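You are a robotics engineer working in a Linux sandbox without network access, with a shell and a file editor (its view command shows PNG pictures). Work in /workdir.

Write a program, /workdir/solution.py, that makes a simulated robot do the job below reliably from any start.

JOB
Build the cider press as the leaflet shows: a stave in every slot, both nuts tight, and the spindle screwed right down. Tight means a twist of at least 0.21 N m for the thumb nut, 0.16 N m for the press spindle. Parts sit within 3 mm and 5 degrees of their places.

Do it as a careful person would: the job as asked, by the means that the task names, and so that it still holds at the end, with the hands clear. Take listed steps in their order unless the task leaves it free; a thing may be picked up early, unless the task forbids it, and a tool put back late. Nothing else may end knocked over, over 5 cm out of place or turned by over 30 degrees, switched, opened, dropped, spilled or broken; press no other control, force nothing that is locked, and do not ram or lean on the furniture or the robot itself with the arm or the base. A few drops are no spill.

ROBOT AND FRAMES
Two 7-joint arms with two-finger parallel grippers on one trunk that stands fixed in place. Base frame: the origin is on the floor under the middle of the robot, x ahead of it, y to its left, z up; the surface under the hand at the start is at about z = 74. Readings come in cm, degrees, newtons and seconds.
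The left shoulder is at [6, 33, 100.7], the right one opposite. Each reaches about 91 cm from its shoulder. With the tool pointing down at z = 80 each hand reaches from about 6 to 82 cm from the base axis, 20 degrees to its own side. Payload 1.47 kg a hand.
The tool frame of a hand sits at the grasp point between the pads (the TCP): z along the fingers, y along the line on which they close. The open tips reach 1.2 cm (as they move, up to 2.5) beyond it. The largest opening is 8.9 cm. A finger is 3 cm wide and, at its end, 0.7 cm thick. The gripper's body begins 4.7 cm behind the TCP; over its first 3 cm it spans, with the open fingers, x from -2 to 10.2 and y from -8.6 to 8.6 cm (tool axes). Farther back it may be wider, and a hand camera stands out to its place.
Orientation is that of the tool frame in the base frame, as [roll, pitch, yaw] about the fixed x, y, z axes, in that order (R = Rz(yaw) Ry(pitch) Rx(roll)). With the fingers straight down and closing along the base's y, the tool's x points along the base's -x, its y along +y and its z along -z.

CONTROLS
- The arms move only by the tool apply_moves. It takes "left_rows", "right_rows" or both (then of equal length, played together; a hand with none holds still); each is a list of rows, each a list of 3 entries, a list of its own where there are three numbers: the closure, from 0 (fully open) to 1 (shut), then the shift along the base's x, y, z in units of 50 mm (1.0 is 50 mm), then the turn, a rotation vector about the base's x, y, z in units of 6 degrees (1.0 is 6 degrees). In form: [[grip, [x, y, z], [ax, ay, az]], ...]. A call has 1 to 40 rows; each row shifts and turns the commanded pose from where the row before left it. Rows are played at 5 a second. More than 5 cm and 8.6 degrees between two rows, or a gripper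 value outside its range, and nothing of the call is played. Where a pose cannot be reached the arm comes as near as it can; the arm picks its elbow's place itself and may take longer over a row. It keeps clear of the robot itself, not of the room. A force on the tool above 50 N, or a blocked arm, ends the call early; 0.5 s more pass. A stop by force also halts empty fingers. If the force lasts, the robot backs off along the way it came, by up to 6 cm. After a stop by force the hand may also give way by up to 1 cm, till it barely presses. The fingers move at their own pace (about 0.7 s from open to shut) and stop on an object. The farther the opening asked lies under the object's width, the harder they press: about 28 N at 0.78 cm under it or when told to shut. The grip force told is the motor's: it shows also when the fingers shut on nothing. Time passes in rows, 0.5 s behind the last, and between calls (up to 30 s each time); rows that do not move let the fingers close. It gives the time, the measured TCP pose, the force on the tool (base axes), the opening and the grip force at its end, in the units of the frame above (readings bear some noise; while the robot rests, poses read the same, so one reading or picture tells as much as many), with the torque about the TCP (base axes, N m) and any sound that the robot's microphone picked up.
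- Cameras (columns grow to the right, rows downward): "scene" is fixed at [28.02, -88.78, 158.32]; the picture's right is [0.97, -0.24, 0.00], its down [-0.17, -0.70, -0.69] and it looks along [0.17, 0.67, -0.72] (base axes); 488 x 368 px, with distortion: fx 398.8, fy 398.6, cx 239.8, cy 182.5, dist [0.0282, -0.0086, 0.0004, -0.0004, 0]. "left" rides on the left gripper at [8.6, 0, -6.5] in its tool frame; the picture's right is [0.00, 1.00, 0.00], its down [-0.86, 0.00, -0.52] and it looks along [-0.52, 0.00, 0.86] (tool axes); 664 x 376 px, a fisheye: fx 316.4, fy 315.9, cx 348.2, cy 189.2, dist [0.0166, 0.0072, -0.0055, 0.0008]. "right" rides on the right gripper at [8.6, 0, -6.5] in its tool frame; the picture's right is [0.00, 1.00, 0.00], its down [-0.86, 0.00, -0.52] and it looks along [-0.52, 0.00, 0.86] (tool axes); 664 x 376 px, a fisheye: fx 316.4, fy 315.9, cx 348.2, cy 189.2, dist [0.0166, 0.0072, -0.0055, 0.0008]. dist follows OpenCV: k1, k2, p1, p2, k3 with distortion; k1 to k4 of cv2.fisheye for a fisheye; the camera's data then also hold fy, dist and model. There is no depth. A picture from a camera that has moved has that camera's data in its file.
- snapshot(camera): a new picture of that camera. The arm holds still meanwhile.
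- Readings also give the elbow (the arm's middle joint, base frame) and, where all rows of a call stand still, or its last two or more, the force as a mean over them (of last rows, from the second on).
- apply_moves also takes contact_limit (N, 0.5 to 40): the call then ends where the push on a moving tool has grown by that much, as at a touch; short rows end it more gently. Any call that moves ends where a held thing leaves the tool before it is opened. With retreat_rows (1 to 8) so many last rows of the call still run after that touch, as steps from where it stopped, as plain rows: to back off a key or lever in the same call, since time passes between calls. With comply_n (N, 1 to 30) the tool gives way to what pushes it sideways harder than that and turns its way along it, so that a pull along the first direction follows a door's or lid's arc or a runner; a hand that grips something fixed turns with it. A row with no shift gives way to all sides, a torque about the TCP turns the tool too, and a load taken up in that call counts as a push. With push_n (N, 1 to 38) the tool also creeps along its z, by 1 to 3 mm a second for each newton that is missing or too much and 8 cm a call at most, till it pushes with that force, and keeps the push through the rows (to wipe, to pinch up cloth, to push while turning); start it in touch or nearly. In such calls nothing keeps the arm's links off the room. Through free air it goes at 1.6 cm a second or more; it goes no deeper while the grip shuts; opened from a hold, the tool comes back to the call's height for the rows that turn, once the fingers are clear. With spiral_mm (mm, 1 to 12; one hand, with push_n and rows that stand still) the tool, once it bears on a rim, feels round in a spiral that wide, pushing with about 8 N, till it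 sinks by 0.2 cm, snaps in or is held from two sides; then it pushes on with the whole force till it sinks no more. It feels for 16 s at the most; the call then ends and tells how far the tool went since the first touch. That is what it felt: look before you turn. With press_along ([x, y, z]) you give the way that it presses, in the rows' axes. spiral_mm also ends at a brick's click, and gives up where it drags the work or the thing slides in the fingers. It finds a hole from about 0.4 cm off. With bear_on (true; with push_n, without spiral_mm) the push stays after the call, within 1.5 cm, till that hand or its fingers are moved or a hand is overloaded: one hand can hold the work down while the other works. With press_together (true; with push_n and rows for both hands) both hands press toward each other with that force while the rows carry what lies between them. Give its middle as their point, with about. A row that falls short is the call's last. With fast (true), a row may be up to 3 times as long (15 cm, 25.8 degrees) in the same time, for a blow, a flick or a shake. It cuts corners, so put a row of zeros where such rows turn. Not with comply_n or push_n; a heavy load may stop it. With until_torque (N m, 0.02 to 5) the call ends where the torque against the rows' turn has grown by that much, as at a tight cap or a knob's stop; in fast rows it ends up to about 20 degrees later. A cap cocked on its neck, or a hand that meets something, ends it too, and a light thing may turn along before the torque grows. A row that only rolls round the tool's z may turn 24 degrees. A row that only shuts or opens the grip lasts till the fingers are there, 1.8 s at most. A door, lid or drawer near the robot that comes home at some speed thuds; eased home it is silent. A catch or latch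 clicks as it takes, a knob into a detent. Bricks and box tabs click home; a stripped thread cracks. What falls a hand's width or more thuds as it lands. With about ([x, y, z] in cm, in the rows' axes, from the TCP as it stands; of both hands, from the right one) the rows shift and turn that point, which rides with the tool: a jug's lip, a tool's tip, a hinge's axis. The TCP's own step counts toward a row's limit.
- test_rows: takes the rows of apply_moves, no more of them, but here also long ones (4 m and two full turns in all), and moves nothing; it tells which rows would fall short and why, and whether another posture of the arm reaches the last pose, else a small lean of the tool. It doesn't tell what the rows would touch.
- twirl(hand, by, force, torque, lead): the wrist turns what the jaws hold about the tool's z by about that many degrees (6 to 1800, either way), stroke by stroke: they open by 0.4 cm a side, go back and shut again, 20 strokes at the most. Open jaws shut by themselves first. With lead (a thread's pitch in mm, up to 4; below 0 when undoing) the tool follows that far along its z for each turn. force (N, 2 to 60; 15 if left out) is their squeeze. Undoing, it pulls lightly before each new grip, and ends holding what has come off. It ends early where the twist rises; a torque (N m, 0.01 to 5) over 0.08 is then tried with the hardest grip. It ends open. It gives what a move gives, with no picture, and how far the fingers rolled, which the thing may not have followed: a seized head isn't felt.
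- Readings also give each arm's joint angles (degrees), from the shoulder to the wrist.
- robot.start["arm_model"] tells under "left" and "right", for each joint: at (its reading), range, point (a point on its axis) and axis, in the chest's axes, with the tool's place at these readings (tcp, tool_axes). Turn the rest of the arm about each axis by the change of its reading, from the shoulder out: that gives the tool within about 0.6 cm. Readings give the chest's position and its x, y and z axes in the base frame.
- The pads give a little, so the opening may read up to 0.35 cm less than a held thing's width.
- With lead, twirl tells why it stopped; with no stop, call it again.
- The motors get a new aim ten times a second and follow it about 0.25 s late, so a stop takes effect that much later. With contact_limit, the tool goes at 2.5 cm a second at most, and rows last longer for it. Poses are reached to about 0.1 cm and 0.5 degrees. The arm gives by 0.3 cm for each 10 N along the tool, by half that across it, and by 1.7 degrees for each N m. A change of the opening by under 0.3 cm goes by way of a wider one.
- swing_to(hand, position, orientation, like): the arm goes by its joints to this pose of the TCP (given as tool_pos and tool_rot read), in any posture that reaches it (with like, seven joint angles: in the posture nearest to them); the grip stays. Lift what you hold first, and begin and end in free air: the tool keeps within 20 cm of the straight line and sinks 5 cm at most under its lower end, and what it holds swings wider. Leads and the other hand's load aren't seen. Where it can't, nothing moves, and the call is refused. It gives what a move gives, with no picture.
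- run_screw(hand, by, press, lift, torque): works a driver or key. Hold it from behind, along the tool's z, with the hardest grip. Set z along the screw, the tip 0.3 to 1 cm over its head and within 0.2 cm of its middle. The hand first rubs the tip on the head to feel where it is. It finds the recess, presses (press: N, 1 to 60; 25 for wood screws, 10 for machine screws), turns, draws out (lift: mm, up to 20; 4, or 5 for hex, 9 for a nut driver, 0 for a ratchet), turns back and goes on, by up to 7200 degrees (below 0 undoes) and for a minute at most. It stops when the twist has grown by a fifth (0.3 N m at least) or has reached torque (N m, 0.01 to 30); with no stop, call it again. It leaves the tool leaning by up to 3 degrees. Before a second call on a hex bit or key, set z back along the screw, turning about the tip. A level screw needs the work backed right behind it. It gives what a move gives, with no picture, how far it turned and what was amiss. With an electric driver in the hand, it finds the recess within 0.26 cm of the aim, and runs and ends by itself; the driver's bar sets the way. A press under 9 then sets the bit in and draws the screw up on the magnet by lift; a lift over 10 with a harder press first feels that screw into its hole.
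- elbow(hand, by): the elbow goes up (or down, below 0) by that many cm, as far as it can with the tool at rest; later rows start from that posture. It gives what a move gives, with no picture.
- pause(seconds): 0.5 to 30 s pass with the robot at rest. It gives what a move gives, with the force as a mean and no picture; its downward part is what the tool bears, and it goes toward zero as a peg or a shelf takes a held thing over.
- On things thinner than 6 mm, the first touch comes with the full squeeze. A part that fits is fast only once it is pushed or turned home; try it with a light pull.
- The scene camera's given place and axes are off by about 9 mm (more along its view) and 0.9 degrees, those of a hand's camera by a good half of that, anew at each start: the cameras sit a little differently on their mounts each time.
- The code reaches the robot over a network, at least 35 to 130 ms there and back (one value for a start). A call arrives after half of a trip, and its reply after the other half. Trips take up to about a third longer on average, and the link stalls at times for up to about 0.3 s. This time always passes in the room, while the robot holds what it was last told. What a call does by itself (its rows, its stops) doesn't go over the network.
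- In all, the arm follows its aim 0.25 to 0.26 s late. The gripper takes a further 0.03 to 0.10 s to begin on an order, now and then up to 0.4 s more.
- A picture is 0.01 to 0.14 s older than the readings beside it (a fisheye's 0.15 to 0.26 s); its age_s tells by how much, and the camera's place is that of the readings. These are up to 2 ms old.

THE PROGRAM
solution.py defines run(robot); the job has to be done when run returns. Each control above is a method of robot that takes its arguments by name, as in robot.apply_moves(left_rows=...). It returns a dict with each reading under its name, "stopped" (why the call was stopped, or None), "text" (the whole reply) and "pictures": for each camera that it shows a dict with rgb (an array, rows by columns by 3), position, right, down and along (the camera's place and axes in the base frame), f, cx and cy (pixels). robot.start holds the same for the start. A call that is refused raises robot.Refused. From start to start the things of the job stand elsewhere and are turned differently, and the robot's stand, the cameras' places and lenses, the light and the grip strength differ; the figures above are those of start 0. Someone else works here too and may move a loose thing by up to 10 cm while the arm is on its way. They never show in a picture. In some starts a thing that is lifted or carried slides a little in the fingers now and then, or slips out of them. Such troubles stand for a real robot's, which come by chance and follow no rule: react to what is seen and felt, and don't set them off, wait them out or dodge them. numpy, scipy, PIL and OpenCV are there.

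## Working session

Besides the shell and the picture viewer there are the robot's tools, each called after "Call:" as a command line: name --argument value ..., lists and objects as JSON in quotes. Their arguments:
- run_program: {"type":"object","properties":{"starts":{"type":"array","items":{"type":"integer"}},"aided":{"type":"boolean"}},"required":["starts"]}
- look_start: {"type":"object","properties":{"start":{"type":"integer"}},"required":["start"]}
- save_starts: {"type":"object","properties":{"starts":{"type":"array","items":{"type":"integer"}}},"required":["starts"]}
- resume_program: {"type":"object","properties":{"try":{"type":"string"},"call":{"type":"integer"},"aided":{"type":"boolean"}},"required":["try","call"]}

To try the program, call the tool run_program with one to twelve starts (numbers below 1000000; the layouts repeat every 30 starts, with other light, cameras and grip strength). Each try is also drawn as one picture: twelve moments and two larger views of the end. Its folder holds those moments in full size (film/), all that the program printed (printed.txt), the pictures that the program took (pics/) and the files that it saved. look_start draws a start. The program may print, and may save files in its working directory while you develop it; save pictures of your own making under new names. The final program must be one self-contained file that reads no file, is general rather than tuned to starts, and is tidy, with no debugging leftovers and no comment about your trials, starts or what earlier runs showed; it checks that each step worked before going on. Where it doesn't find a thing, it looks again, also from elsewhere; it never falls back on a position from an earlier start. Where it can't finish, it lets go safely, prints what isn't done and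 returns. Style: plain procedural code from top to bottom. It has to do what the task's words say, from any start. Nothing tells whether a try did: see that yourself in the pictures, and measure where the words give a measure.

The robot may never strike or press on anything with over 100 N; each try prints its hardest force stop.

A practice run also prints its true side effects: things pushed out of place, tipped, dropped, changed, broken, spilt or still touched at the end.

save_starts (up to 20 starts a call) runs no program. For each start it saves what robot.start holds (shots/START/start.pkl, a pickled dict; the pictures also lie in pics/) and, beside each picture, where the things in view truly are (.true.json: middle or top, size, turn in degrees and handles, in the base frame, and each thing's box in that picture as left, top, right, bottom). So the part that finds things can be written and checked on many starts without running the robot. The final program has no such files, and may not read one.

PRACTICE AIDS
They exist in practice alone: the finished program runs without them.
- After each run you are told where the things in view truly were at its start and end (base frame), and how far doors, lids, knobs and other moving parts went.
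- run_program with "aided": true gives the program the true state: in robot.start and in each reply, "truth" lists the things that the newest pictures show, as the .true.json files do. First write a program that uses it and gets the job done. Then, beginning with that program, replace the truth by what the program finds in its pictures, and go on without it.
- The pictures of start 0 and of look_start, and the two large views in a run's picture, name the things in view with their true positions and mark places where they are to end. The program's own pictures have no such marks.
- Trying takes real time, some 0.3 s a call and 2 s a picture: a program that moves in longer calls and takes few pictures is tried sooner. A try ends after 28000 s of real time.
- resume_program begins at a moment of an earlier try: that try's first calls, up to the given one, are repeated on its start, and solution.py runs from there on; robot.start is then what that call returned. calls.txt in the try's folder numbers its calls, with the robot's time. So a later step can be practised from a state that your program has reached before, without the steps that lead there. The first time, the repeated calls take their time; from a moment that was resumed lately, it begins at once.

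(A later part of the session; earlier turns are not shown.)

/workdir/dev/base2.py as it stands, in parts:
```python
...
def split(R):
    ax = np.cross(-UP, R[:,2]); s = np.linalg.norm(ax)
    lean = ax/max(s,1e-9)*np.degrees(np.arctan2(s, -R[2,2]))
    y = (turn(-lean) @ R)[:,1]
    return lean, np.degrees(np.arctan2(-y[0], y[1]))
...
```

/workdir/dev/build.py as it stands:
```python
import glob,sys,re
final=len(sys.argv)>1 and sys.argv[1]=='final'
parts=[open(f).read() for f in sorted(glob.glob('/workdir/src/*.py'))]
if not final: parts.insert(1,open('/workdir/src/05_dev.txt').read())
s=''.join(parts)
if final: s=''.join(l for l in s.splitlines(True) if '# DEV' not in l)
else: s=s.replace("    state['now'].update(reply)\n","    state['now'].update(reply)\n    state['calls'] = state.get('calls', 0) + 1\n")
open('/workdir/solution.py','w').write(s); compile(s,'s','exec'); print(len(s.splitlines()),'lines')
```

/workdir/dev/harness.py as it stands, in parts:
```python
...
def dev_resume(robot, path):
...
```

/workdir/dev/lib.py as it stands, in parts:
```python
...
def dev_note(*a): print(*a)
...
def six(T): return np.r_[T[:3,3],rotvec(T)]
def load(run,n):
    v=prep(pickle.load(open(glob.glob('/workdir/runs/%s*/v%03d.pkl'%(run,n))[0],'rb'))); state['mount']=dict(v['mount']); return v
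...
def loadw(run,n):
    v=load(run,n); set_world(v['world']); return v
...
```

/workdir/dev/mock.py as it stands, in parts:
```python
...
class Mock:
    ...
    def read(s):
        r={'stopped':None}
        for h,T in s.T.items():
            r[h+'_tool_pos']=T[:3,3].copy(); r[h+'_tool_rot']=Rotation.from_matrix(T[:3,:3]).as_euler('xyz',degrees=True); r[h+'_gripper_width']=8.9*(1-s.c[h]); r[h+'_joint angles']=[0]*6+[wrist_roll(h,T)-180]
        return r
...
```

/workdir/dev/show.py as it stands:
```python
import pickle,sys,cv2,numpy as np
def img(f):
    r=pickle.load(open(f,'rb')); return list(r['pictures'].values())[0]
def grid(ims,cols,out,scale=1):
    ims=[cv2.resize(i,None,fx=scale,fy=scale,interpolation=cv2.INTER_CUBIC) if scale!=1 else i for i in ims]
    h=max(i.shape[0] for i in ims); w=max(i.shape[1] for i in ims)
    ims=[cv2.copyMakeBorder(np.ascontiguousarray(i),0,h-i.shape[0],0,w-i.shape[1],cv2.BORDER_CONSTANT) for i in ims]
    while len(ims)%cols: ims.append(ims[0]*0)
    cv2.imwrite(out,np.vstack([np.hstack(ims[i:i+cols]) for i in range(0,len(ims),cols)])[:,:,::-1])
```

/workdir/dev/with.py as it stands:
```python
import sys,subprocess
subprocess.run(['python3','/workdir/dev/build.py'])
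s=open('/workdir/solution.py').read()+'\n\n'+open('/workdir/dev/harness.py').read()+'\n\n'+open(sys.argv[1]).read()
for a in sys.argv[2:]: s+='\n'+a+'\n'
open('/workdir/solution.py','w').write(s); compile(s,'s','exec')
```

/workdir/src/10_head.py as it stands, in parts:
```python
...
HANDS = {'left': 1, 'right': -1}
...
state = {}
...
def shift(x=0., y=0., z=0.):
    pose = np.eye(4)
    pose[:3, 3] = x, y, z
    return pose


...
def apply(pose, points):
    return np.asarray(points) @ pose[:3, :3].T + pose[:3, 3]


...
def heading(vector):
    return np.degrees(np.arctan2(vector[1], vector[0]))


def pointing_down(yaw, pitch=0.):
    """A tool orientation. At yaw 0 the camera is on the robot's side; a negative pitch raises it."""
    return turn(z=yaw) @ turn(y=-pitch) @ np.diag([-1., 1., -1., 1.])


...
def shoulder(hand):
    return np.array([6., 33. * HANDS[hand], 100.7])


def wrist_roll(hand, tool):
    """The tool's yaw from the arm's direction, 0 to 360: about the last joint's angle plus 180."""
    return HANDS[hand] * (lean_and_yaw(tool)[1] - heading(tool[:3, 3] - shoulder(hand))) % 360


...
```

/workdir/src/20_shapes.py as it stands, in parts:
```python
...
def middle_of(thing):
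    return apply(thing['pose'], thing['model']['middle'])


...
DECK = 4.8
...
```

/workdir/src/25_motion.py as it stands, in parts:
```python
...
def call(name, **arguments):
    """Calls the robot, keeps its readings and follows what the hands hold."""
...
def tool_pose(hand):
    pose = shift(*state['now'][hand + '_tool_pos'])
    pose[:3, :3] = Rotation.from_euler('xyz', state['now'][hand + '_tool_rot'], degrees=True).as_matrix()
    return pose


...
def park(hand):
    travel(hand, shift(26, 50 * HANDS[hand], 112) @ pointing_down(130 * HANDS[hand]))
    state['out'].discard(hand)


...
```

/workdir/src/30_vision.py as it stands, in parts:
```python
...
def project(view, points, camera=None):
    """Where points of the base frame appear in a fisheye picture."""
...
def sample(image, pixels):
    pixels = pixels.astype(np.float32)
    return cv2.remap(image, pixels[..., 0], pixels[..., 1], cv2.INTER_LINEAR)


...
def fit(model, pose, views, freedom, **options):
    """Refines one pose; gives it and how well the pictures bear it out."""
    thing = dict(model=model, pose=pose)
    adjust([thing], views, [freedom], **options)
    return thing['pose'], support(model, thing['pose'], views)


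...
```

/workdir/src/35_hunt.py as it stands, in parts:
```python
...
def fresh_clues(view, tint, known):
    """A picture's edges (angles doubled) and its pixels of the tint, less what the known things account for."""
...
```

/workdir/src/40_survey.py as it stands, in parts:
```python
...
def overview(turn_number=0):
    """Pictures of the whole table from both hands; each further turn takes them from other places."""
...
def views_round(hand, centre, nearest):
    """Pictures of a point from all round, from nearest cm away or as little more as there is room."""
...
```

```bash
cd /workdir && cat dev/harness.py; python3 - <<'E'
import pickle,numpy as np
s=pickle.load(open('shots/20/start.pkl','rb'))
for h in ('left','right'):
    m=s['arm_model'][h]
    print(h, {k:v for k,v in m.items()} if isinstance(m,dict) else m)
import glob
for f in sorted(glob.glob('shots/*/start.pkl'))[:30]:
    s=pickle.load(open(f,'rb')); print(f.split('/')[1], s['left_joint angles'], s['left_tool_pos'], s['right_joint angles'], s['right_tool_pos'])
E
```

```text
# appended to the dev build: python3 dev/with.py dev/xxx.py
def dev_resume(robot, path):
    w = pickle.load(open(path, 'rb')); w = w.get('world', w)
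    T = [dict(t) for t in w['things']]
    for t in T:
        t['model'] = SHAPES[t['kind']] if t['kind'] != 'rack' else rack_shape([])
        if 'rack' in t and isinstance(t['rack'], int): t['rack'] = T[t['rack']]
    state.clear()
    state.update(robot=robot, now=dict(robot.start), aim={}, things=T, base=[t for t in T if t['kind'] == 'base'][0], mount=dict(w['mount']),
                 held={h: T[i] for h, i in w['held'].items()}, closure=dict(w['closure']), out=set(w['out']))
    state['table tone'] = w['tone']
    fill(w)
    call('pause', seconds=.5)
def dev_goals():
    b = state['base']['pose']
    G = {'plate': shift(z=DECK), 'spacer': shift(z=6.2), 'thrust block': shift(z=9.2), 'hoop': shift(z=11.55), 'beam': turn(z=90) @ shift(z=15), 'nut': shift(0, POST, 18), 'spindle': shift(z=14.2)}
    G = {k: b @ p for k, p in G.items()}
    G['stave'] = [b @ turn(z=30 * k) @ shift(6, 0, 3) @ turn(z=90) for k in range(12)]
    return G
def dev_drop(hand, poses, fraction, step):
    """moves along the route and opens the fingers on the way"""
    if poses[0][2, 3] > tool_pose(hand)[2, 3] + .3: move(hand, poses[:1], step=2.)
    rows, last = [], state['aim'].pop(hand, tool_pose(hand))
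    for pose in poses[1:-1]:
        way, angle = (pose - last)[:3, 3], rotvec(pose @ inv(last))
        count = int(max(np.linalg.norm(way) / step, np.linalg.norm(angle) / 8.2)) + 1
        rows += [[state['closure'][hand], list(way / count / 5), list(angle / count / 6)]] * count
        last = pose
    n = int(np.clip(len(rows) * fraction, 1, 35)); c = float(np.clip(1 - (opening(hand) + 1.5) / 8.9, 0, 1))
    rows = rows[:n] + [[c, r[1], r[2]] for r in rows[n:n + 3]] + [[c, [0, 0, 0], [0, 0, 0]]] * 2
    state['closure'][hand] = c
    call('apply_moves', **{hand + '_rows': rows})
    dev_note('DEV DROP at', dev_six(tool_pose(hand)), n, len(rows))
def fill(w):
    for t in state['things']: t.setdefault('status', 'installed' if 'home' in t else 'standing')
    P = np.concatenate([apply(t['pose'], t['model']['edges'][:, 0])[:, :2] for t in state['things'] if t['kind'] not in ('arm base', 'leaflet', 'stave')])
    state['table'] = w.get('table') or (P.min(0), P.max(0)); state['random'] = np.random.default_rng(0)
left {'at': [62.59, -27.63, -23.45, 113.81, -10.64, 91.81, -138.79], 'range': [[-175.0, 175.0], [-116.0, 118.0], [-175.0, 175.0], [-3.0, 181.0], [-175.0, 175.0], [-95.0, 178.0], [-175.0, 175.0]], 'point': [[6.0, 33.0, 0.0], [6.0, 33.0, 0.0], [-0.26, 45.06, 25.96], [3.56, 42.23, 28.19], [30.07, 20.91, 36.89], [30.07, 20.91, 36.89], [35.79, 15.9, 27.19]], 'axis': [[0.0, 0.0, -1.0], [0.8877, 0.4604, 0.0], [0.2135, -0.4116, -0.886], [0.6521, 0.7354, -0.1845], [-0.7518, 0.6587, -0.0316], [0.659, 0.7521, 0.0], [0.0, 0.0, 1.0]], 'slides': [False, False, False, False, False, False, False], 'tcp': [35.79, 15.9, 12.21], 'tool_axes': [[-1.0, 0.0003, 0.0], [0.0003, 1.0, 0.0], [0.0, 0.0, -1.0]]}
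right {'at': [57.96, -20.11, -19.2, 102.39, -6.54, 96.64, -140.89], 'range': [[-175.0, 175.0], [-116.0, 118.0], [-175.0, 175.0], [-3.0, 181.0], [-175.0, 175.0], [-95.0, 178.0], [-175.0, 175.0]], 'point': [[6.0, -33.0, 0.0], [6.0, -33.0, 0.0], [0.66, -41.54, 27.51], [4.59, -38.51, 29.22], [30.86, -18.3, 40.83], [30.86, -18.3, 40.83], [36.76, -13.51, 31.13]], 'axis': [[0.0, 0.0, 1.0], [-0.8477, 0.5305, 0.0], [-0.1824, -0.2915, 0.939], [-0.6367, 0.7627, 0.1131], [0.7709, 0.6264, 0.1156], [-0.6306, 0.7761, 0.0], [0.0, 0.0, -1.0]], 'slides': [False, False, False, False, False, False, False], 'tcp': [36.76, -13.51, 16.15], 'tool_axes': [[-1.0, 0.0002, 0.0], [0.0002, 1.0, 0.0], [0.0, 0.0, -1.0]]}
0 [37.7, -14.0, -0.1, 115.5, 0.0, 78.4, -142.4] [38.29, 8.16, 106.45] [66.2, -33.3, -25.3, 111.2, -13.7, 99.2, -137.6] [34.1, -19.24, 116.01]
1 [49.1, -30.2, -15.1, 113.2, -7.6, 96.1, -144.8] [34.24, 19.02, 115.18] [35.7, -10.3, 3.4, 104.8, 0.6, 85.4, -141.1] [38.68, -6.15, 110.77]
10 [76.5, -47.1, -28.1, 114.3, -21.2, 107.9, -130.3] [30.81, 24.2, 116.8] [38.8, -3.2, 3.8, 90.6, 0.2, 92.6, -137.4] [39.1, -2.35, 114.88]
11 [-73.8, -23.1, 42.2, 114.9, 15.4, 82.9, 144.1] [42.85, 47.64, 107.68] [28.6, 6.8, 9.9, 86.9, -1.2, 86.4, -141.4] [46.25, -1.85, 110.11]
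12 [40.1, -11.8, -2.1, 100.1, -0.4, 91.7, -142.0] [38.31, 8.13, 114.51] [72.6, -26.3, -40.9, 116.2, -16.9, 84.5, -143.6] [41.9, -19.65, 108.15]
13 [36.9, -11.6, 1.9, 111.2, 0.4, 80.4, -141.4] [38.61, 6.62, 107.68] [64.9, -38.0, -24.4, 114.1, -15.0, 101.0, -137.7] [32.7, -21.57, 115.91]
14 [77.1, -38.5, -39.7, 110.2, -23.8, 100.3, -140.4] [38.73, 25.32, 114.61] [39.9, -14.0, -2.5, 106.3, -0.8, 87.7, -142.4] [38.14, -8.95, 112.12]
15 [39.5, -13.1, 7.6, 96.5, 1.7, 96.5, -132.8] [31.87, 3.41, 117.29] [66.1, -33.8, -25.4, 113.1, -13.9, 97.8, -137.4] [34.14, -19.17, 115.09]
16 [85.1, -34.0, -48.9, 118.7, -25.0, 85.6, -136.5] [41.71, 20.06, 106.65] [47.2, -17.9, -10.1, 118.6, -3.1, 79.0, -141.8] [37.71, -10.55, 106.58]
17 [46.5, -12.6, -7.5, 104.9, -1.6, 87.6, -140.7] [38.35, 7.87, 112.05] [72.7, -46.7, -39.1, 123.2, -27.5, 95.6, -139.4] [37.08, -27.7, 109.26]
18 [52.6, -30.6, -28.7, 124.2, -14.3, 83.5, -151.0] [39.41, 24.26, 107.14] [37.0, -10.5, 1.2, 99.1, 0.2, 91.4, -141.8] [38.48, -7.24, 114.4]
19 [49.7, -30.6, -15.6, 116.4, -7.9, 93.2, -144.2] [34.43, 18.65, 113.41] [43.2, -14.3, -5.2, 110.5, -1.3, 83.7, -141.7] [38.19, -8.65, 109.66]
2 [63.0, -29.1, -24.6, 121.2, -11.7, 85.8, -138.0] [35.83, 15.78, 109.0] [58.0, -27.6, -20.9, 120.9, -9.6, 85.3, -139.9] [35.94, -15.56, 109.03]
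20 [62.6, -27.6, -23.4, 113.8, -10.6, 91.8, -138.8] [35.79, 15.89, 112.92] [58.0, -20.1, -19.2, 102.4, -6.5, 96.6, -140.9] [36.73, -13.51, 116.84]
21 [38.5, -31.3, -19.1, 118.9, -9.8, 91.0, -158.1] [37.69, 26.88, 111.84] [42.6, -13.4, -4.1, 114.2, -1.0, 79.2, -141.2] [38.38, -7.82, 106.95]
22 [84.0, -38.5, -47.2, 119.6, -27.2, 88.9, -135.7] [40.73, 21.97, 107.44] [55.2, -20.0, -17.2, 118.4, -5.9, 80.9, -140.1] [37.43, -11.53, 107.44]
23 [65.9, -42.5, -25.4, 120.0, -17.0, 99.2, -136.2] [32.0, 22.57, 113.6] [43.4, -13.7, -5.4, 105.1, -1.3, 88.5, -141.8] [38.16, -8.78, 112.57]
24 [69.9, -30.7, -28.5, 116.0, -14.1, 91.5, -135.5] [35.59, 16.32, 111.98] [56.4, -23.2, -19.0, 120.3, -7.5, 81.9, -140.1] [36.85, -13.23, 107.69]
25 [57.8, -32.5, -20.7, 114.9, -11.0, 95.9, -141.0] [34.11, 19.26, 114.42] [49.6, -16.4, -11.4, 116.8, -3.3, 79.3, -140.8] [37.99, -9.59, 106.86]
26 [71.0, -41.9, -36.5, 114.7, -23.8, 100.1, -142.3] [37.22, 27.5, 113.69] [41.9, -13.0, -3.5, 107.4, -0.8, 85.6, -141.5] [38.33, -7.94, 110.83]
27 [73.6, -42.9, -27.5, 112.4, -19.1, 106.2, -132.8] [31.67, 23.04, 117.26] [38.3, -11.5, 0.7, 113.1, 0.1, 78.4, -141.1] [38.62, -6.55, 106.49]
28 [63.7, -33.2, -24.4, 116.2, -13.1, 94.5, -138.2] [34.43, 18.62, 113.34] [41.2, -14.6, 5.8, 100.0, 1.5, 94.6, -133.0] [31.8, -3.96, 116.13]
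29 [84.0, -38.7, -47.1, 119.3, -27.3, 89.4, -135.6] [40.72, 22.04, 107.68] [58.4, -19.8, -19.3, 108.5, -6.4, 90.3, -139.8] [37.26, -12.09, 113.15]
3 [48.1, -18.4, -11.1, 109.5, -3.5, 88.6, -142.4] [37.41, 11.64, 112.38] [82.3, -30.8, -47.4, 117.5, -22.2, 84.8, -138.6] [41.97, -19.56, 107.07]
4 [54.7, -24.1, -17.9, 120.9, -7.3, 82.2, -140.8] [36.65, 13.8, 107.78] [65.1, -34.2, -25.1, 115.1, -13.9, 96.4, -137.6] [34.13, -19.19, 114.19]
5 [75.9, -27.5, -47.0, 114.6, -19.8, 85.2, -146.0] [43.78, 22.5, 108.08] [61.4, -25.6, -22.4, 112.2, -9.5, 91.6, -139.2] [36.17, -15.04, 113.14]
6 [45.6, -27.9, -12.3, 121.8, -5.8, 85.6, -144.9] [35.43, 16.64, 109.35] [58.0, -22.6, -19.6, 112.3, -7.4, 89.2, -140.1] [36.77, -13.49, 112.18]
7 [73.2, -36.8, -30.2, 118.1, -17.6, 94.6, -133.2] [34.41, 18.72, 112.29] [43.7, -12.2, -5.7, 97.7, -1.2, 94.4, -142.0] [38.12, -8.98, 116.13]
8 [105.7, -43.5, -58.0, 114.4, -35.8, 91.9, -124.9] [42.72, 17.75, 106.59] [57.0, -24.1, -19.5, 119.6, -7.9, 83.3, -140.0] [36.69, -13.73, 108.42]
9 [72.5, -36.8, -41.1, 122.4, -23.2, 87.2, -141.2] [39.75, 23.72, 107.32] [55.8, -21.0, -17.8, 117.8, -6.4, 82.3, -140.1] [37.25, -12.09, 108.21]
```

```bash
cd /workdir && cat > dev/post1.py <<'E'
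_travel = travel
def J(hand, tag):
    T = tool_pose(hand)
    dev_note(tag, hand, T[:3, 3], 'az', round(heading(T[:3, 3] - shoulder(hand))), 'roll', round(wrist_roll(hand, T) - 180), state['now'][hand + '_joint angles'], state['now'][hand + '_elbow'])
def travel(hand, target):
    try: _travel(hand, target)
    except Mishap as e: dev_note(e)
    J(hand, 'travel')
def look(hand): return None
def plain(hand):
    T = tool_pose(hand); state['aim'].pop(hand, None)
    like = [-HANDS[hand] * heading(T[:3, 3] - shoulder(hand)), 0, 0, 100, 0, 90, wrist_roll(hand, T) - 180]
    try:
        r = call('swing_to', hand=hand, position=state['now'][hand + '_tool_pos'], orientation=state['now'][hand + '_tool_rot'], like=[float(x) for x in like])
        dev_note(r['text'][-300:].replace('\n', ' | '), r['stopped'])
    except Mishap as e: dev_note(e)
    J(hand, 'swing')
def trips(n):
    for k in range(n):
        travel('left', shift(54.3, 22.6, 92) @ pointing_down(180))
        travel('left', shift(68.4, -1.6, 98.3) @ pointing_down(120, -15))
        travel('left', shift(36, 30, 92) @ pointing_down(100))
        travel('left', shift(60, -5, 98.3) @ pointing_down(200))
def run(robot):
    dev_resume(robot, '/workdir/runs/025_start140/world.pkl'); state['out'] = set(HANDS); state['closure'] = dict.fromkeys(HANDS, 0.)
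    for h in HANDS: J(h, 'start')
    overview()
    views_round('right', apply(state['base']['pose'], [0, 0, DECK]), 19)
    views_round('left', apply(state['base']['pose'], [0, 0, DECK]), 19)
    park('left'); trips(1)
    travel('left', shift(55, 25, 112) @ pointing_down(180))
    r = call('elbow', hand='left', by=20); state['aim'].clear(); J('left', 'elbow'); dev_note(r['text'][-200:].replace('\n', ' | '))
    plain('left'); trips(2); park('left'); trips(1)
    r = call('elbow', hand='left', by=20); state['aim'].clear(); J('left', 'elbow')
    park('left'); plain('left'); trips(1)
E
python3 dev/with.py dev/post1.py
```

```text
1468 lines
```

Call:
run_program --starts '[140]'

```text
start 140: the program ran to its end; ended at 258 s after 115 calls; force stops 0; side effects: none; picture: runs/026_start140/film.png
truly, at the start (base frame, cm): oak stave middle [54.3, 22.6, 79.8], turned -93.0 degrees; oak stave middle [54.1, 18.6, 79.8], turned -93.0 degrees; oak stave middle [53.9, 14.6, 79.8], turned -93.0 degrees; oak stave middle [60.1, 22.3, 79.8], turned -93.0 degrees; oak stave middle [59.9, 18.3, 79.8], turned -93.0 degrees; oak stave middle [59.7, 14.3, 79.8], turned -93.0 degrees; oak stave middle [53.0, -28.7, 79.8], turned -85.0 degrees; oak stave middle [53.4, -32.7, 79.8], turned -85.0 degrees; oak stave middle [53.7, -36.6, 79.8], turned -85.0 degrees; oak stave middle [58.8, -28.1, 79.8], turned -85.0 degrees; oak stave middle [59.1, -32.1, 79.8], turned -85.0 degrees; oak stave middle [59.5, -36.1, 79.8], turned -85.0 degrees; pressing plate middle [79.1, -14.1, 77.0], turned -92.0 degrees; spacer block middle [44.8, -27.4, 75.5], turned -53.0 degrees; iron thrust block middle [88.2, -46.0, 75.6], turned -74.0 degrees; basket hoop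 middle [76.7, 13.8, 75.0], turned -86.0 degrees
truly, at the end (base frame, cm): oak stave middle [54.3, 22.6, 79.8], turned -93.0 degrees; oak stave middle [54.1, 18.6, 79.8], turned -93.0 degrees; oak stave middle [53.9, 14.6, 79.8], turned -93.0 degrees; oak stave middle [60.1, 22.3, 79.8], turned -93.0 degrees; oak stave middle [59.9, 18.3, 79.8], turned -93.0 degrees; oak stave middle [59.7, 14.3, 79.8], turned -93.0 degrees; oak stave middle [53.0, -28.7, 79.8], turned -85.0 degrees; oak stave middle [53.4, -32.7, 79.8], turned -85.0 degrees; oak stave middle [53.7, -36.6, 79.8], turned -85.0 degrees; oak stave middle [58.8, -28.1, 79.8], turned -85.0 degrees; oak stave middle [59.1, -32.1, 79.8], turned -85.0 degrees; oak stave middle [59.5, -36.1, 79.8], turned -85.0 degrees; pressing plate middle [79.1, -14.1, 77.0], turned -92.0 degrees; spacer block middle [44.8, -27.4, 75.5], turned -53.0 degrees; iron thrust block middle [88.2, -46.0, 75.6], turned -74.0 degrees; basket hoop middle [76.7, 13.8, 75.0], turned -86.0 degrees
```

```bash
cd /workdir; grep -v "^left_\|^right_\|^left hand\|^chest" runs/026_start140/log.txt | cut -c1-330
```

```text
[1 1s] start left [ 35.39  16.78 112.19] az -29 roll -151 [63.7, -30.0, -24.5, 116.3, -12.0, 91.4, -138.1] [3.2, 43.59, 128.37]
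[1 1s] start right [ 36.82 -13.26 111.78] az 33 roll -147 [58.3, -22.5, -19.8, 112.8, -7.4, 88.5, -139.9] [3.85, -39.59, 129.56]
[3 7s] travel right [ 26.04 -49.97 112.02] az -40 roll -90 [6.1, -47.5, -25.6, 124.8, -18.8, 99.5, -64.9] [-12.36, -37.21, 123.77]
[6 15s] travel left [ 43.94  40.   111.99] az 10 roll -21 [10.0, -40.7, -19.0, 134.8, -4.9, 57.4, -16.1] [-8.65, 37.39, 126.35]
[8 19s] travel left [ 66.96  38.01 112.05] az 5 roll -15 [16.4, 6.3, -25.1, 95.0, 13.9, 53.1, -23.7] [14.44, 32.98, 129.46]
[10 23s] travel left [ 65.05  10.   111.91] az -21 roll 11 [33.5, 10.0, -11.6, 90.4, -4.8, 52.5, 14.6] [15.09, 28.48, 128.62]
[12 27s] travel left [ 43.86   9.99 112.09] az -31 roll 21 [42.3, -26.3, -4.6, 126.3, -17.7, 55.9, 34.7] [0.12, 39.07, 129.31]
[14 33s] travel left [ 26.22  49.89 111.83] az 40 roll -90 [40.6, -64.3, -34.9, 122.6, -34.3, 112.9, -41.1] [-10.85, 51.16, 117.29]
[17 38s] travel right [ 44.01 -40.09 111.86] az -11 roll -20 [3.8, -39.6, -14.7, 135.3, -0.5, 56.6, -19.6] [-8.78, -35.15, 126.49]
[19 42s] travel right [ 66.93 -38.07 112.06] az -5 roll -15 [9.1, 6.0, -17.4, 94.9, 12.8, 53.2, -23.3] [14.21, -32.99, 129.37]
[21 47s] travel right [ 64.91 -10.02 111.91] az 21 roll 11 [26.7, 9.6, -4.1, 90.6, -6.5, 52.6, 15.4] [15.48, -28.72, 128.71]
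[23 51s] travel right [ 43.95 -10.02 111.99] az 31 roll 21 [33.9, -26.1, 1.9, 126.5, -13.3, 54.7, 31.0] [-0.96, -37.4, 129.24]
[26 57s] travel right [63.73 -3.73 90.07] az 27 roll 131 [28.6, 39.0, -2.5, 72.6, 1.6, 68.6, 130.1] [25.8, -22.59, 120.22]
[28 61s] travel right [62.51 -4.31 90.16] az 27 roll 66 [20.9, 35.7, 8.4, 78.2, -5.1, 66.3, 69.1] [25.54, -24.56, 121.62]
[30 65s] travel right [62.37 -5.64 90.13] az 26 roll 0 [12.2, 35.3, 18.9, 80.5, -12.1, 66.1, 7.0] [26.16, -27.03, 121.79]
[32 69s] travel right [63.59 -6.27 90.02] az 25 roll -66 [4.6, 39.0, 29.3, 77.8, -19.6, 68.0, -55.3] [27.52, -28.66, 120.37]
[34 73s] travel right [64.81 -5.55 90.08] az 25 roll -131 [0.5, 45.5, 39.0, 71.0, -27.9, 72.9, -116.8] [29.87, -29.47, 118.38]
[37 81s] travel right [ 26.11 -50.01 111.95] az -40 roll -90 [-50.7, -40.5, 6.3, 126.0, 4.1, 94.3, -95.5] [-3.23, -20.9, 126.51]
[40 90s] travel left [61.71 -5.48 89.93] az -35 roll -129 [46.7, 38.5, -12.2, 77.8, -5.3, 55.6, -123.2] [22.09, 17.48, 120.83]
[42 94s] travel left [63.72 -3.81 90.08] az -33 roll -66 [41.4, 51.1, -17.9, 53.8, 14.5, 77.0, -72.0] [26.42, 17.32, 115.15]
[44 98s] travel left [62.44 -4.26 89.93] az -33 roll 0 [47.8, 49.7, -26.8, 58.7, 20.7, 75.8, -9.2] [24.93, 15.79, 115.67]
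[46 102s] travel left [62.48 -5.6  89.99] az -34 roll 66 [51.9, 54.5, -36.7, 53.7, 29.7, 79.5, 54.0] [24.48, 14.21, 114.28]
[49 106s] travel left [62.96 -0.84 93.22] az -31 roll 127 [57.4, 41.9, -46.0, 77.1, 45.3, 69.4, 102.0] [21.1, 16.01, 120.17]
[52 115s] travel left [ 26.06  49.86 111.96] az 40 roll -90 [59.5, -76.1, -33.4, 120.1, -41.2, 125.5, -26.2] [-5.31, 58.36, 112.0]
[54 120s] travel left [54.18 22.61 92.04] az -12 roll 12 [120.1, -33.0, -97.2, 114.2, -36.0, 66.0, 38.1] [18.6, 44.9, 125.2]
[57 126s] travel left [68.47 -1.64 98.37] az -29 roll -31 [174.8, -64.7, -99.2, 54.7, -61.2, 82.5, -10.8] [33.28, 30.23, 112.67]
[59 132s] travel left [36.14 30.13 92.05] az -5 roll -75 [83.8, -75.0, -59.6, 147.2, -56.4, 92.8, -24.3] [7.69, 61.01, 110.83]
[62 142s] travel left [60.01 -5.11 98.31] az -35 roll 55 [47.7, 44.5, -25.0, 52.9, 17.3, 85.7, 48.0] [23.91, 16.92, 118.19]
[65 148s] travel left [ 54.95  24.9  111.8 ] az -9 roll 9 [38.2, 5.4, -31.0, 86.5, 2.8, 88.9, 7.4] [13.46, 30.69, 129.44]
[66 148s] elbow left [ 54.95  24.9  111.79] az -9 roll 9 [38.2, 5.4, -31.0, 86.5, 2.8, 88.9, 7.4] [13.46, 30.69, 129.44]
[66 148s] ght_joint angles: [-50.4, -40.6, 6.1, 126.1, 4.0, 94.3, -95.4] | right_elbow: [-3.39, -21.14, 126.24] | chest position: [0.01, -0.0, 100.71] | chest axes: [[1.0, 0.0, 0.0], [0.0, 1.0, 0.0], [0.0, 0.0, 1.0]]
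[67 150s] .3, 1.1, 0.7] | right_torque: [0.0, -0.06, 0.02] | right_gripper_width: 0.0 | right_gripper_force: 22.4 | right_joint angles: [-50.4, -40.6, 6.1, 126.1, 4.0, 94.3, -95.4] | right_elbow: [-3.39, -21.14, 126.24] | chest position: [0.01, -0.0, 100.71] | chest axes: [[1.0, 0.0, 0.0], [0.0, 1.0, 0.0], [0.0, 0.0, 1.0]] None
[67 150s] swing left [ 54.97  24.85 111.75] az -9 roll 9 [20.4, 4.8, -11.7, 86.6, 1.0, 88.8, 8.8] [13.37, 31.26, 129.47]
[69 154s] travel left [54.31 22.68 92.  ] az -12 roll 12 [21.1, 7.5, -9.4, 116.0, 1.4, 56.7, 11.1] [14.67, 30.75, 128.83]
[72 159s] travel left [68.35 -1.52 98.34] az -29 roll -31 [23.2, 41.4, 5.8, 59.4, 4.5, 66.6, -34.2] [27.4, 23.4, 119.09]
[74 165s] travel left [36.   29.98 92.05] az -6 roll -74 [11.0, -31.0, -5.0, 153.2, -3.0, 57.7, -71.9] [-4.04, 35.45, 128.42]
[77 171s] travel left [59.97 -4.99 98.41] az -35 roll 55 [30.2, 42.3, 9.8, 53.9, -6.9, 84.2, 58.2] [26.2, 20.17, 118.77]
[79 176s] travel left [54.23 22.49 92.03] az -12 roll 12 [6.4, 7.2, 6.0, 116.3, -0.8, 56.5, 12.8] [14.78, 31.65, 129.04]
[82 181s] travel left [68.35 -1.55 98.3 ] az -29 roll -31 [16.5, 42.8, 18.2, 58.7, -5.2, 67.2, -29.8] [27.98, 24.81, 118.93]
[84 187s] travel left [36.09 30.09 91.88] az -6 roll -75 [-2.8, -30.8, 8.0, 153.3, 4.8, 57.4, -78.7] [-4.32, 31.39, 128.35]
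[87 193s] travel left [60.11 -4.98 98.33] az -35 roll 55 [22.8, 44.5, 24.5, 52.8, -17.0, 85.7, 62.3] [27.02, 21.86, 118.09]
[90 201s] travel left [ 25.86  50.16 112.12] az 41 roll -91 [-6.8, -44.2, -19.6, 125.3, -13.5, 96.9, -72.7] [-10.87, 32.69, 125.31]
[92 207s] travel left [54.47 22.75 91.94] az -12 roll 12 [0.2, 7.8, 12.3, 115.9, -2.2, 56.5, 13.5] [15.13, 31.75, 129.06]
[95 212s] travel left [68.37 -1.63 98.41] az -29 roll -31 [14.0, 43.9, 23.3, 57.6, -9.1, 68.1, -28.1] [28.56, 25.43, 118.42]
[97 218s] travel left [35.81 30.13 91.95] az -5 roll -75 [-10.5, -32.2, 15.1, 153.5, 9.6, 58.3, -82.7] [-4.98, 29.67, 128.34]
[100 224s] travel left [59.95 -5.05 98.32] az -35 roll 55 [19.8, 45.3, 31.0, 53.2, -21.5, 86.2, 64.1] [27.75, 22.19, 118.31]
[101 225s] elbow left [59.96 -5.06 98.28] az -35 roll 55 [25.6, 43.4, 18.7, 53.5, -12.7, 84.8, 60.5] [26.72, 20.98, 118.58]
[104 234s] travel left [ 26.11  49.99 112.01] az 40 roll -90 [1.4, -46.1, -23.4, 125.1, -16.8, 98.2, -67.6] [-12.13, 35.62, 124.22]
[105 235s] , 0.4, -0.1] | right_torque: [-0.02, 0.02, -0.04] | right_gripper_width: 0.0 | right_gripper_force: 23.5 | right_joint angles: [-50.1, -40.6, 6.0, 126.1, 3.9, 94.3, -95.2] | right_elbow: [-3.09, -21.3, 126.65] | chest position: [0.01, -0.0, 100.71] | chest axes: [[1.0, 0.0, 0.0], [0.0, 1.0, 0.0], [0.0, 0.0, 1.0]] None
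[105 235s] swing left [ 26.12  49.97 112.  ] az 40 roll -90 [-37.7, -40.1, -1.5, 126.0, -1.0, 94.2, -88.7] [-5.89, 23.96, 126.42]
[107 241s] travel left [54.42 22.61 92.  ] az -12 roll 12 [-34.6, 11.4, 49.2, 115.6, -10.1, 57.3, 19.5] [15.66, 35.06, 128.89]
[110 246s] travel left [68.42 -1.58 98.21] az -29 roll -31 [1.1, 50.5, 50.2, 58.0, -31.6, 70.8, -19.0] [30.74, 28.55, 116.64]
[112 252s] travel left [35.89 29.99 92.18] az -6 roll -74 [-116.6, 50.3, 129.3, 150.5, -38.8, 71.6, -40.3] [0.38, 52.92, 121.96]
[115 258s] travel left [60.13 -5.1  98.39] az -35 roll 55 [-122.6, -50.8, 130.5, 51.1, 36.1, 90.3, 41.1] [22.88, 13.83, 116.51]
```

```bash
cd /workdir && grep -v "candidate" runs/025_start123/log.txt | tail -62 | grep -v picture | cut -c1-220; grep picture runs/025_start123/log.txt | tail -30 | tr '\n' ' '; cat > dev/t2.py <<'E'
exec(open('/workdir/dev/lib.py').read())
ims=[load(sys.argv[1],int(n))['rgb'] for n in sys.argv[2:]]
grid(ims,2,'view/a.png')
E
N=$(grep -A3 "slipped" runs/025_start123/log.txt | grep -m1 picture | awk '{print $4}'); python3 dev/t2.py 025_start123 $((N-1)) $N $((N+1)) $((N+2)) $((N+3)) $((N+4))
```

```text
[271 572s] slide 1.56 [-0.4, 0.7, -0.4] [-0.01, 0.06, 0.0]
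[272 576s] pushed -0.02 [0.2, 0.1, 0.8] None
[273 577s] stopped 
[273 577s] slide -0.02 [0.0, 0.2, 0.4] [0.01, 0.02, -0.01]
[276 580s] check stave 0.91 [-0.05  0.    0.    0.    0.    0.17]
[276 580s] PLAN stave right 2.6 1.0 1.6 lead 1.8 leans [10, 10] [ 45.5  -15.2   77.     0.     0.   -29.98]
[283 597s] sight rack 0.08 [ 35.7  -33.05  74.     0.     0.    59.42]
[286 603s] sight rack 0.07 [ 35.69 -33.12  74.     0.     0.    59.43]
[286 603s] grip error [ 0.07  0.02 -0.07 -0.2   0.1  -0.  ]
[287 605s] gripped 0.98 24.6 [-0.1, -0.2, -0.1]
[288 608s] MISHAP the stave has slipped out of the fingers
[289 609s] stopped stopped in row 1 (right hand): the held thing left the tool; the commanded pose is now the measured one
[306 632s] hunt scores [0.15 0.14 0.14 0.14 0.13]
[306 632s]    evidence [(-72, -0.0), (-104, -0.0), (-96, 0.9), (-105, -0.0), (-101, -0.0), (-70, -0.0), (-104, 0.0), (-97, -0.9), (-103, 0.0), (-100, 0.0), (-33, 1.0)]
[306 632s] locate stave [0.25 0.19 0.19 0.19 0.2  0.25 0.19 0.19 0.19 0.2  0.38] [ 36.16 -37.97  82.31] tilt 0.2
[322 664s] hunt scores [0.18 0.15 0.15 0.14 0.14]
[322 664s]    evidence [(-90, -0.0), (-95, 0.0), (-81, -0.0), (-114, -1.0), (-111, -1.0), (-97, 0.0), (-106, -0.0), (-79, 0.0), (-114, 1.0), (-114, 1.0), (-26, 1.0)]
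[322 664s] locate stave [0.21 0.21 0.23 0.17 0.17 0.2  0.19 0.24 0.17 0.17 0.39] [ 36.17 -38.    82.47] tilt 0.7
[351 720s] hunt scores [0.07 0.07 0.07 0.07 0.07]
[351 720s]    evidence [(-3, 1.0)]
[351 720s] locate stave [0.44] [ 35.93 -38.57  81.54] tilt 2.3
[379 774s] hunt scores [0.11 0.11 0.1  0.1  0.1 ]
[379 774s]    evidence [(23, 1.0)]
[379 774s] locate stave [0.51] [ 36.1  -38.17  82.06] tilt 1.1
[395 813s] hunt scores [0.18 0.16 0.16 0.16 0.15]
[395 813s]    evidence [(-111, 0.0), (-107, 0.0), (-78, -0.1), (-111, 0.0), (-104, -0.1), (-112, -0.0), (-113, -0.1), (-98, 0.1), (-112, -0.0), (-103, 0.0), (0, 1.0)]
[395 813s] locate stave [0.17 0.18 0.24 0.17 0.19 0.17 0.17 0.2  0.17 0.19 0.45] [ 36.15 -37.97  81.84] tilt 0.2
[395 813s] TROUBLE the stave is nowhere to be seen
[297 619s] picture 52 [300 624s] picture 53 [303 628s] picture 54 [306 632s] picture 55 [310 647s] picture 56 [313 651s] picture 57 [316 655s] picture 58 [319 659s] picture 59 [322 664s] picture 60 [327 684s] picture 61 [330 688s] picture 62 [333 692s] picture 63 [336 696s] picture 64 [342 707s] picture 65 [345 711s] picture 66 [348 716s] picture 67 [351 720s] picture 68 [355 736s] picture 69 [358 740s] picture 70 [361 744s] picture 71 [364 749s] picture 72 [370 761s] picture 73 [373 765s] picture 74 [376 770s] picture 75 [379 774s] picture 76 [383 797s] picture 77 [386 801s] picture 78 [389 805s] picture 79 [392 809s] picture 80 [395 813s] picture 81 
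```

View /workdir/view/a.png

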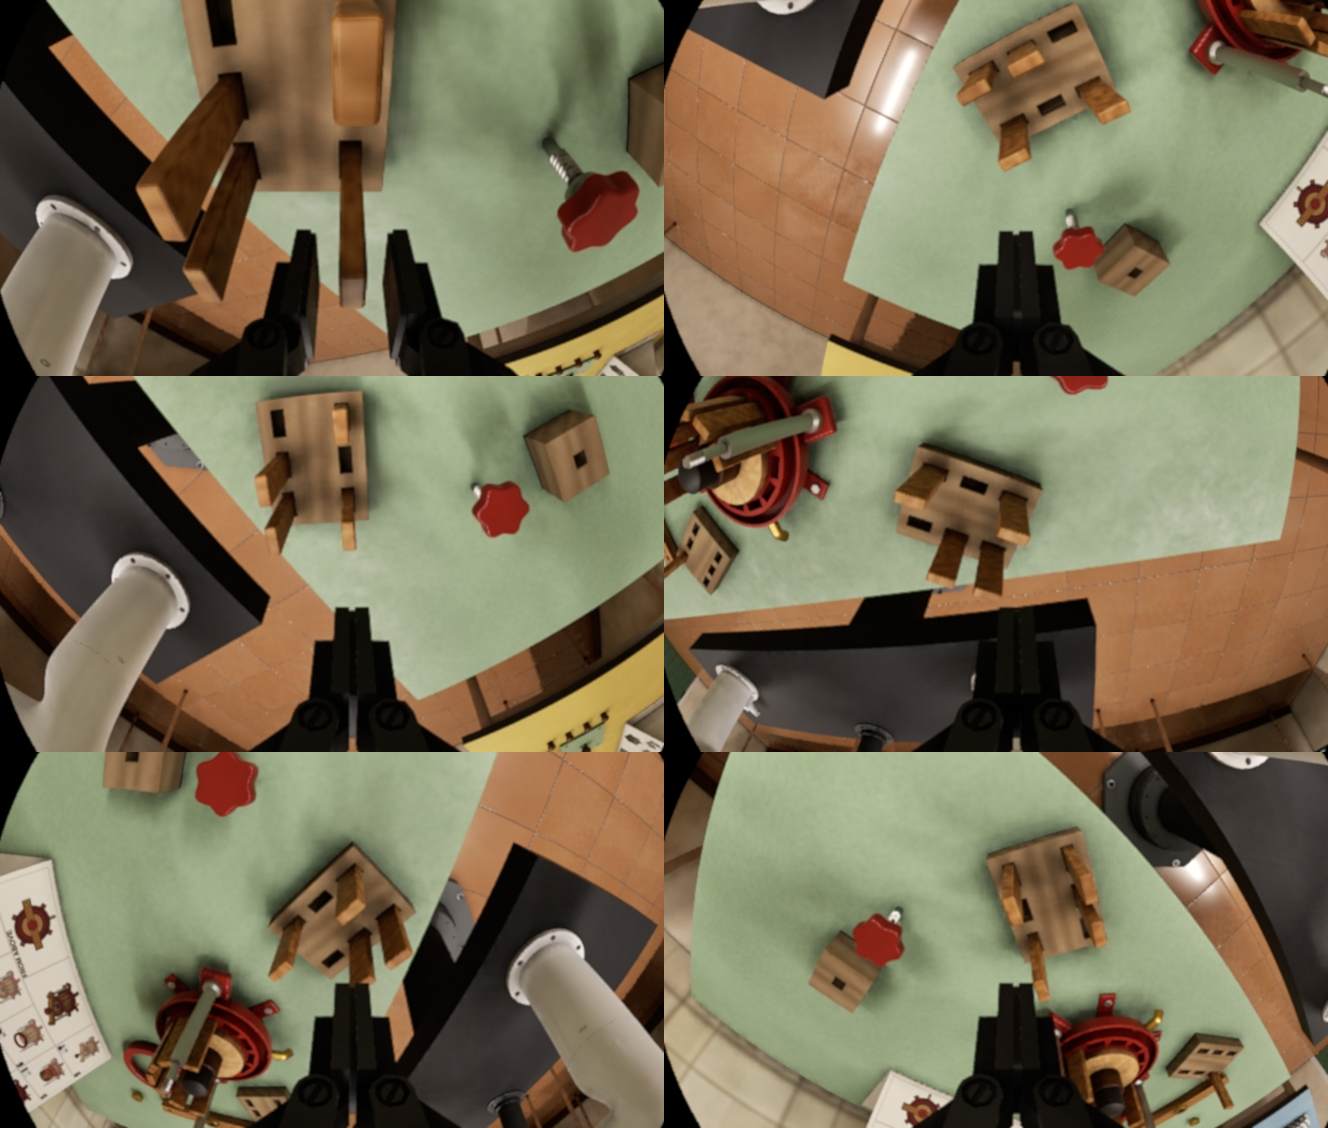

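```bash
cd /workdir && cat > dev/t2.py <<'E'
exec(open('/workdir/dev/lib.py').read())
run='025_start123'
loadw(run,52); V=[load(run,n) for n in range(56,61)]
part=[t for t in state['things'] if t['status']=='missing'][0]; print(part['origin'], six(part['pose']))
known = [thing for thing in state['things'] if thing is not part and thing['kind'] not in ('arm base', 'leaflet')]
ims=[]
true=shift(z=75-part['pose'][2,3])@part['pose']
print(fit(part['model'],true,V,[.5,.5,.5,5,5,5],reaches=(3,2.5,1.5,1.5)))
for v in V:
    c=fresh_clues(v,'wood',known); p=project(v,middle_of(part)); h=75; m=np.clip(p,[h,h],[664-h,376-h]).astype(int)-h; s=np.s_[m[1]:m[1]+2*h,m[0]:m[0]+2*h]
    im=np.dstack([np.hypot(c[...,0],c[...,1]),c[...,2],0*c[...,2]])
    ims+=[cv2.resize(v['rgb'][s],None,fx=2,fy=2),cv2.resize((255*im[s]).astype(np.uint8),None,fx=2,fy=2)]
    t=sample(v['tone'],project(v,apply(true,[[0,0,z] for z in (3,5,7,8.5,9.6)]))[None])[0]
    r,g,b=np.moveaxis(2*np.log(t/state['table tone'][v['hand']]),-1,0); print(np.c_[r-g,g-b,g].round(2).tolist())
grid(ims,4,'view/a.png')
E
python3 dev/t2.py
```

```text
[ 36.12 -38.04  79.8 ] [  36.12  -38.     77.78    0.      0.   -120.57]
(array([[ -0.51,   0.86,  -0.  ,  36.09],
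       [ -0.86,  -0.51,  -0.01, -37.89],
       [ -0.01,  -0.01,   1.  ,  74.96],
       [  0.  ,   0.  ,   0.  ,   1.  ]]), 0.6021978021978022)
[[0.5099999904632568, 0.4000000059604645, -0.7200000286102295], [0.5400000214576721, 0.49000000953674316, -0.7699999809265137], [0.4399999976158142, 0.2800000011920929, -0.3199999928474426], [0.49000000953674316, 0.41999998688697815, -0.3700000047683716], [0.4699999988079071, 0.38999998569488525, -0.33000001311302185]]
[[0.5299999713897705, 0.6600000262260437, -1.3300000429153442], [0.5199999809265137, 0.6399999856948853, -1.2799999713897705], [0.550000011920929, 0.6399999856948853, -1.2799999713897705], [0.4699999988079071, 0.3700000047683716, -0.5299999713897705], [0.4000000059604645, 0.23000000417232513, -0.23999999463558197]]
[[0.550000011920929, 0.6700000166893005, -1.2100000381469727], [0.5299999713897705, 0.6800000071525574, -1.1399999856948853], [0.550000011920929, 0.6800000071525574, -1.159999966621399], [0.49000000953674316, 0.38999998569488525, -0.5799999833106995], [0.3499999940395355, 0.17000000178813934, -0.05000000074505806]]
[[0.6100000143051147, 0.6700000166893005, -1.090000033378601], [0.6200000047683716, 0.6800000071525574, -1.1200000047683716], [0.5600000023841858, 0.5199999809265137, -0.7200000286102295], [0.3400000035762787, 0.17000000178813934, -0.0], [0.3499999940395355, 0.18000000715255737, -0.03999999910593033]]
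[[0.6399999856948853, 0.7200000286102295, -1.3799999952316284], [0.5799999833106995, 0.6100000143051147, -0.9700000286102295], [0.5899999737739563, 0.5899999737739563, -0.9200000166893005], [0.4099999964237213, 0.27000001072883606, -0.2800000011920929], [0.41999998688697815, 0.3400000035762787, -0.23999999463558197]]
```

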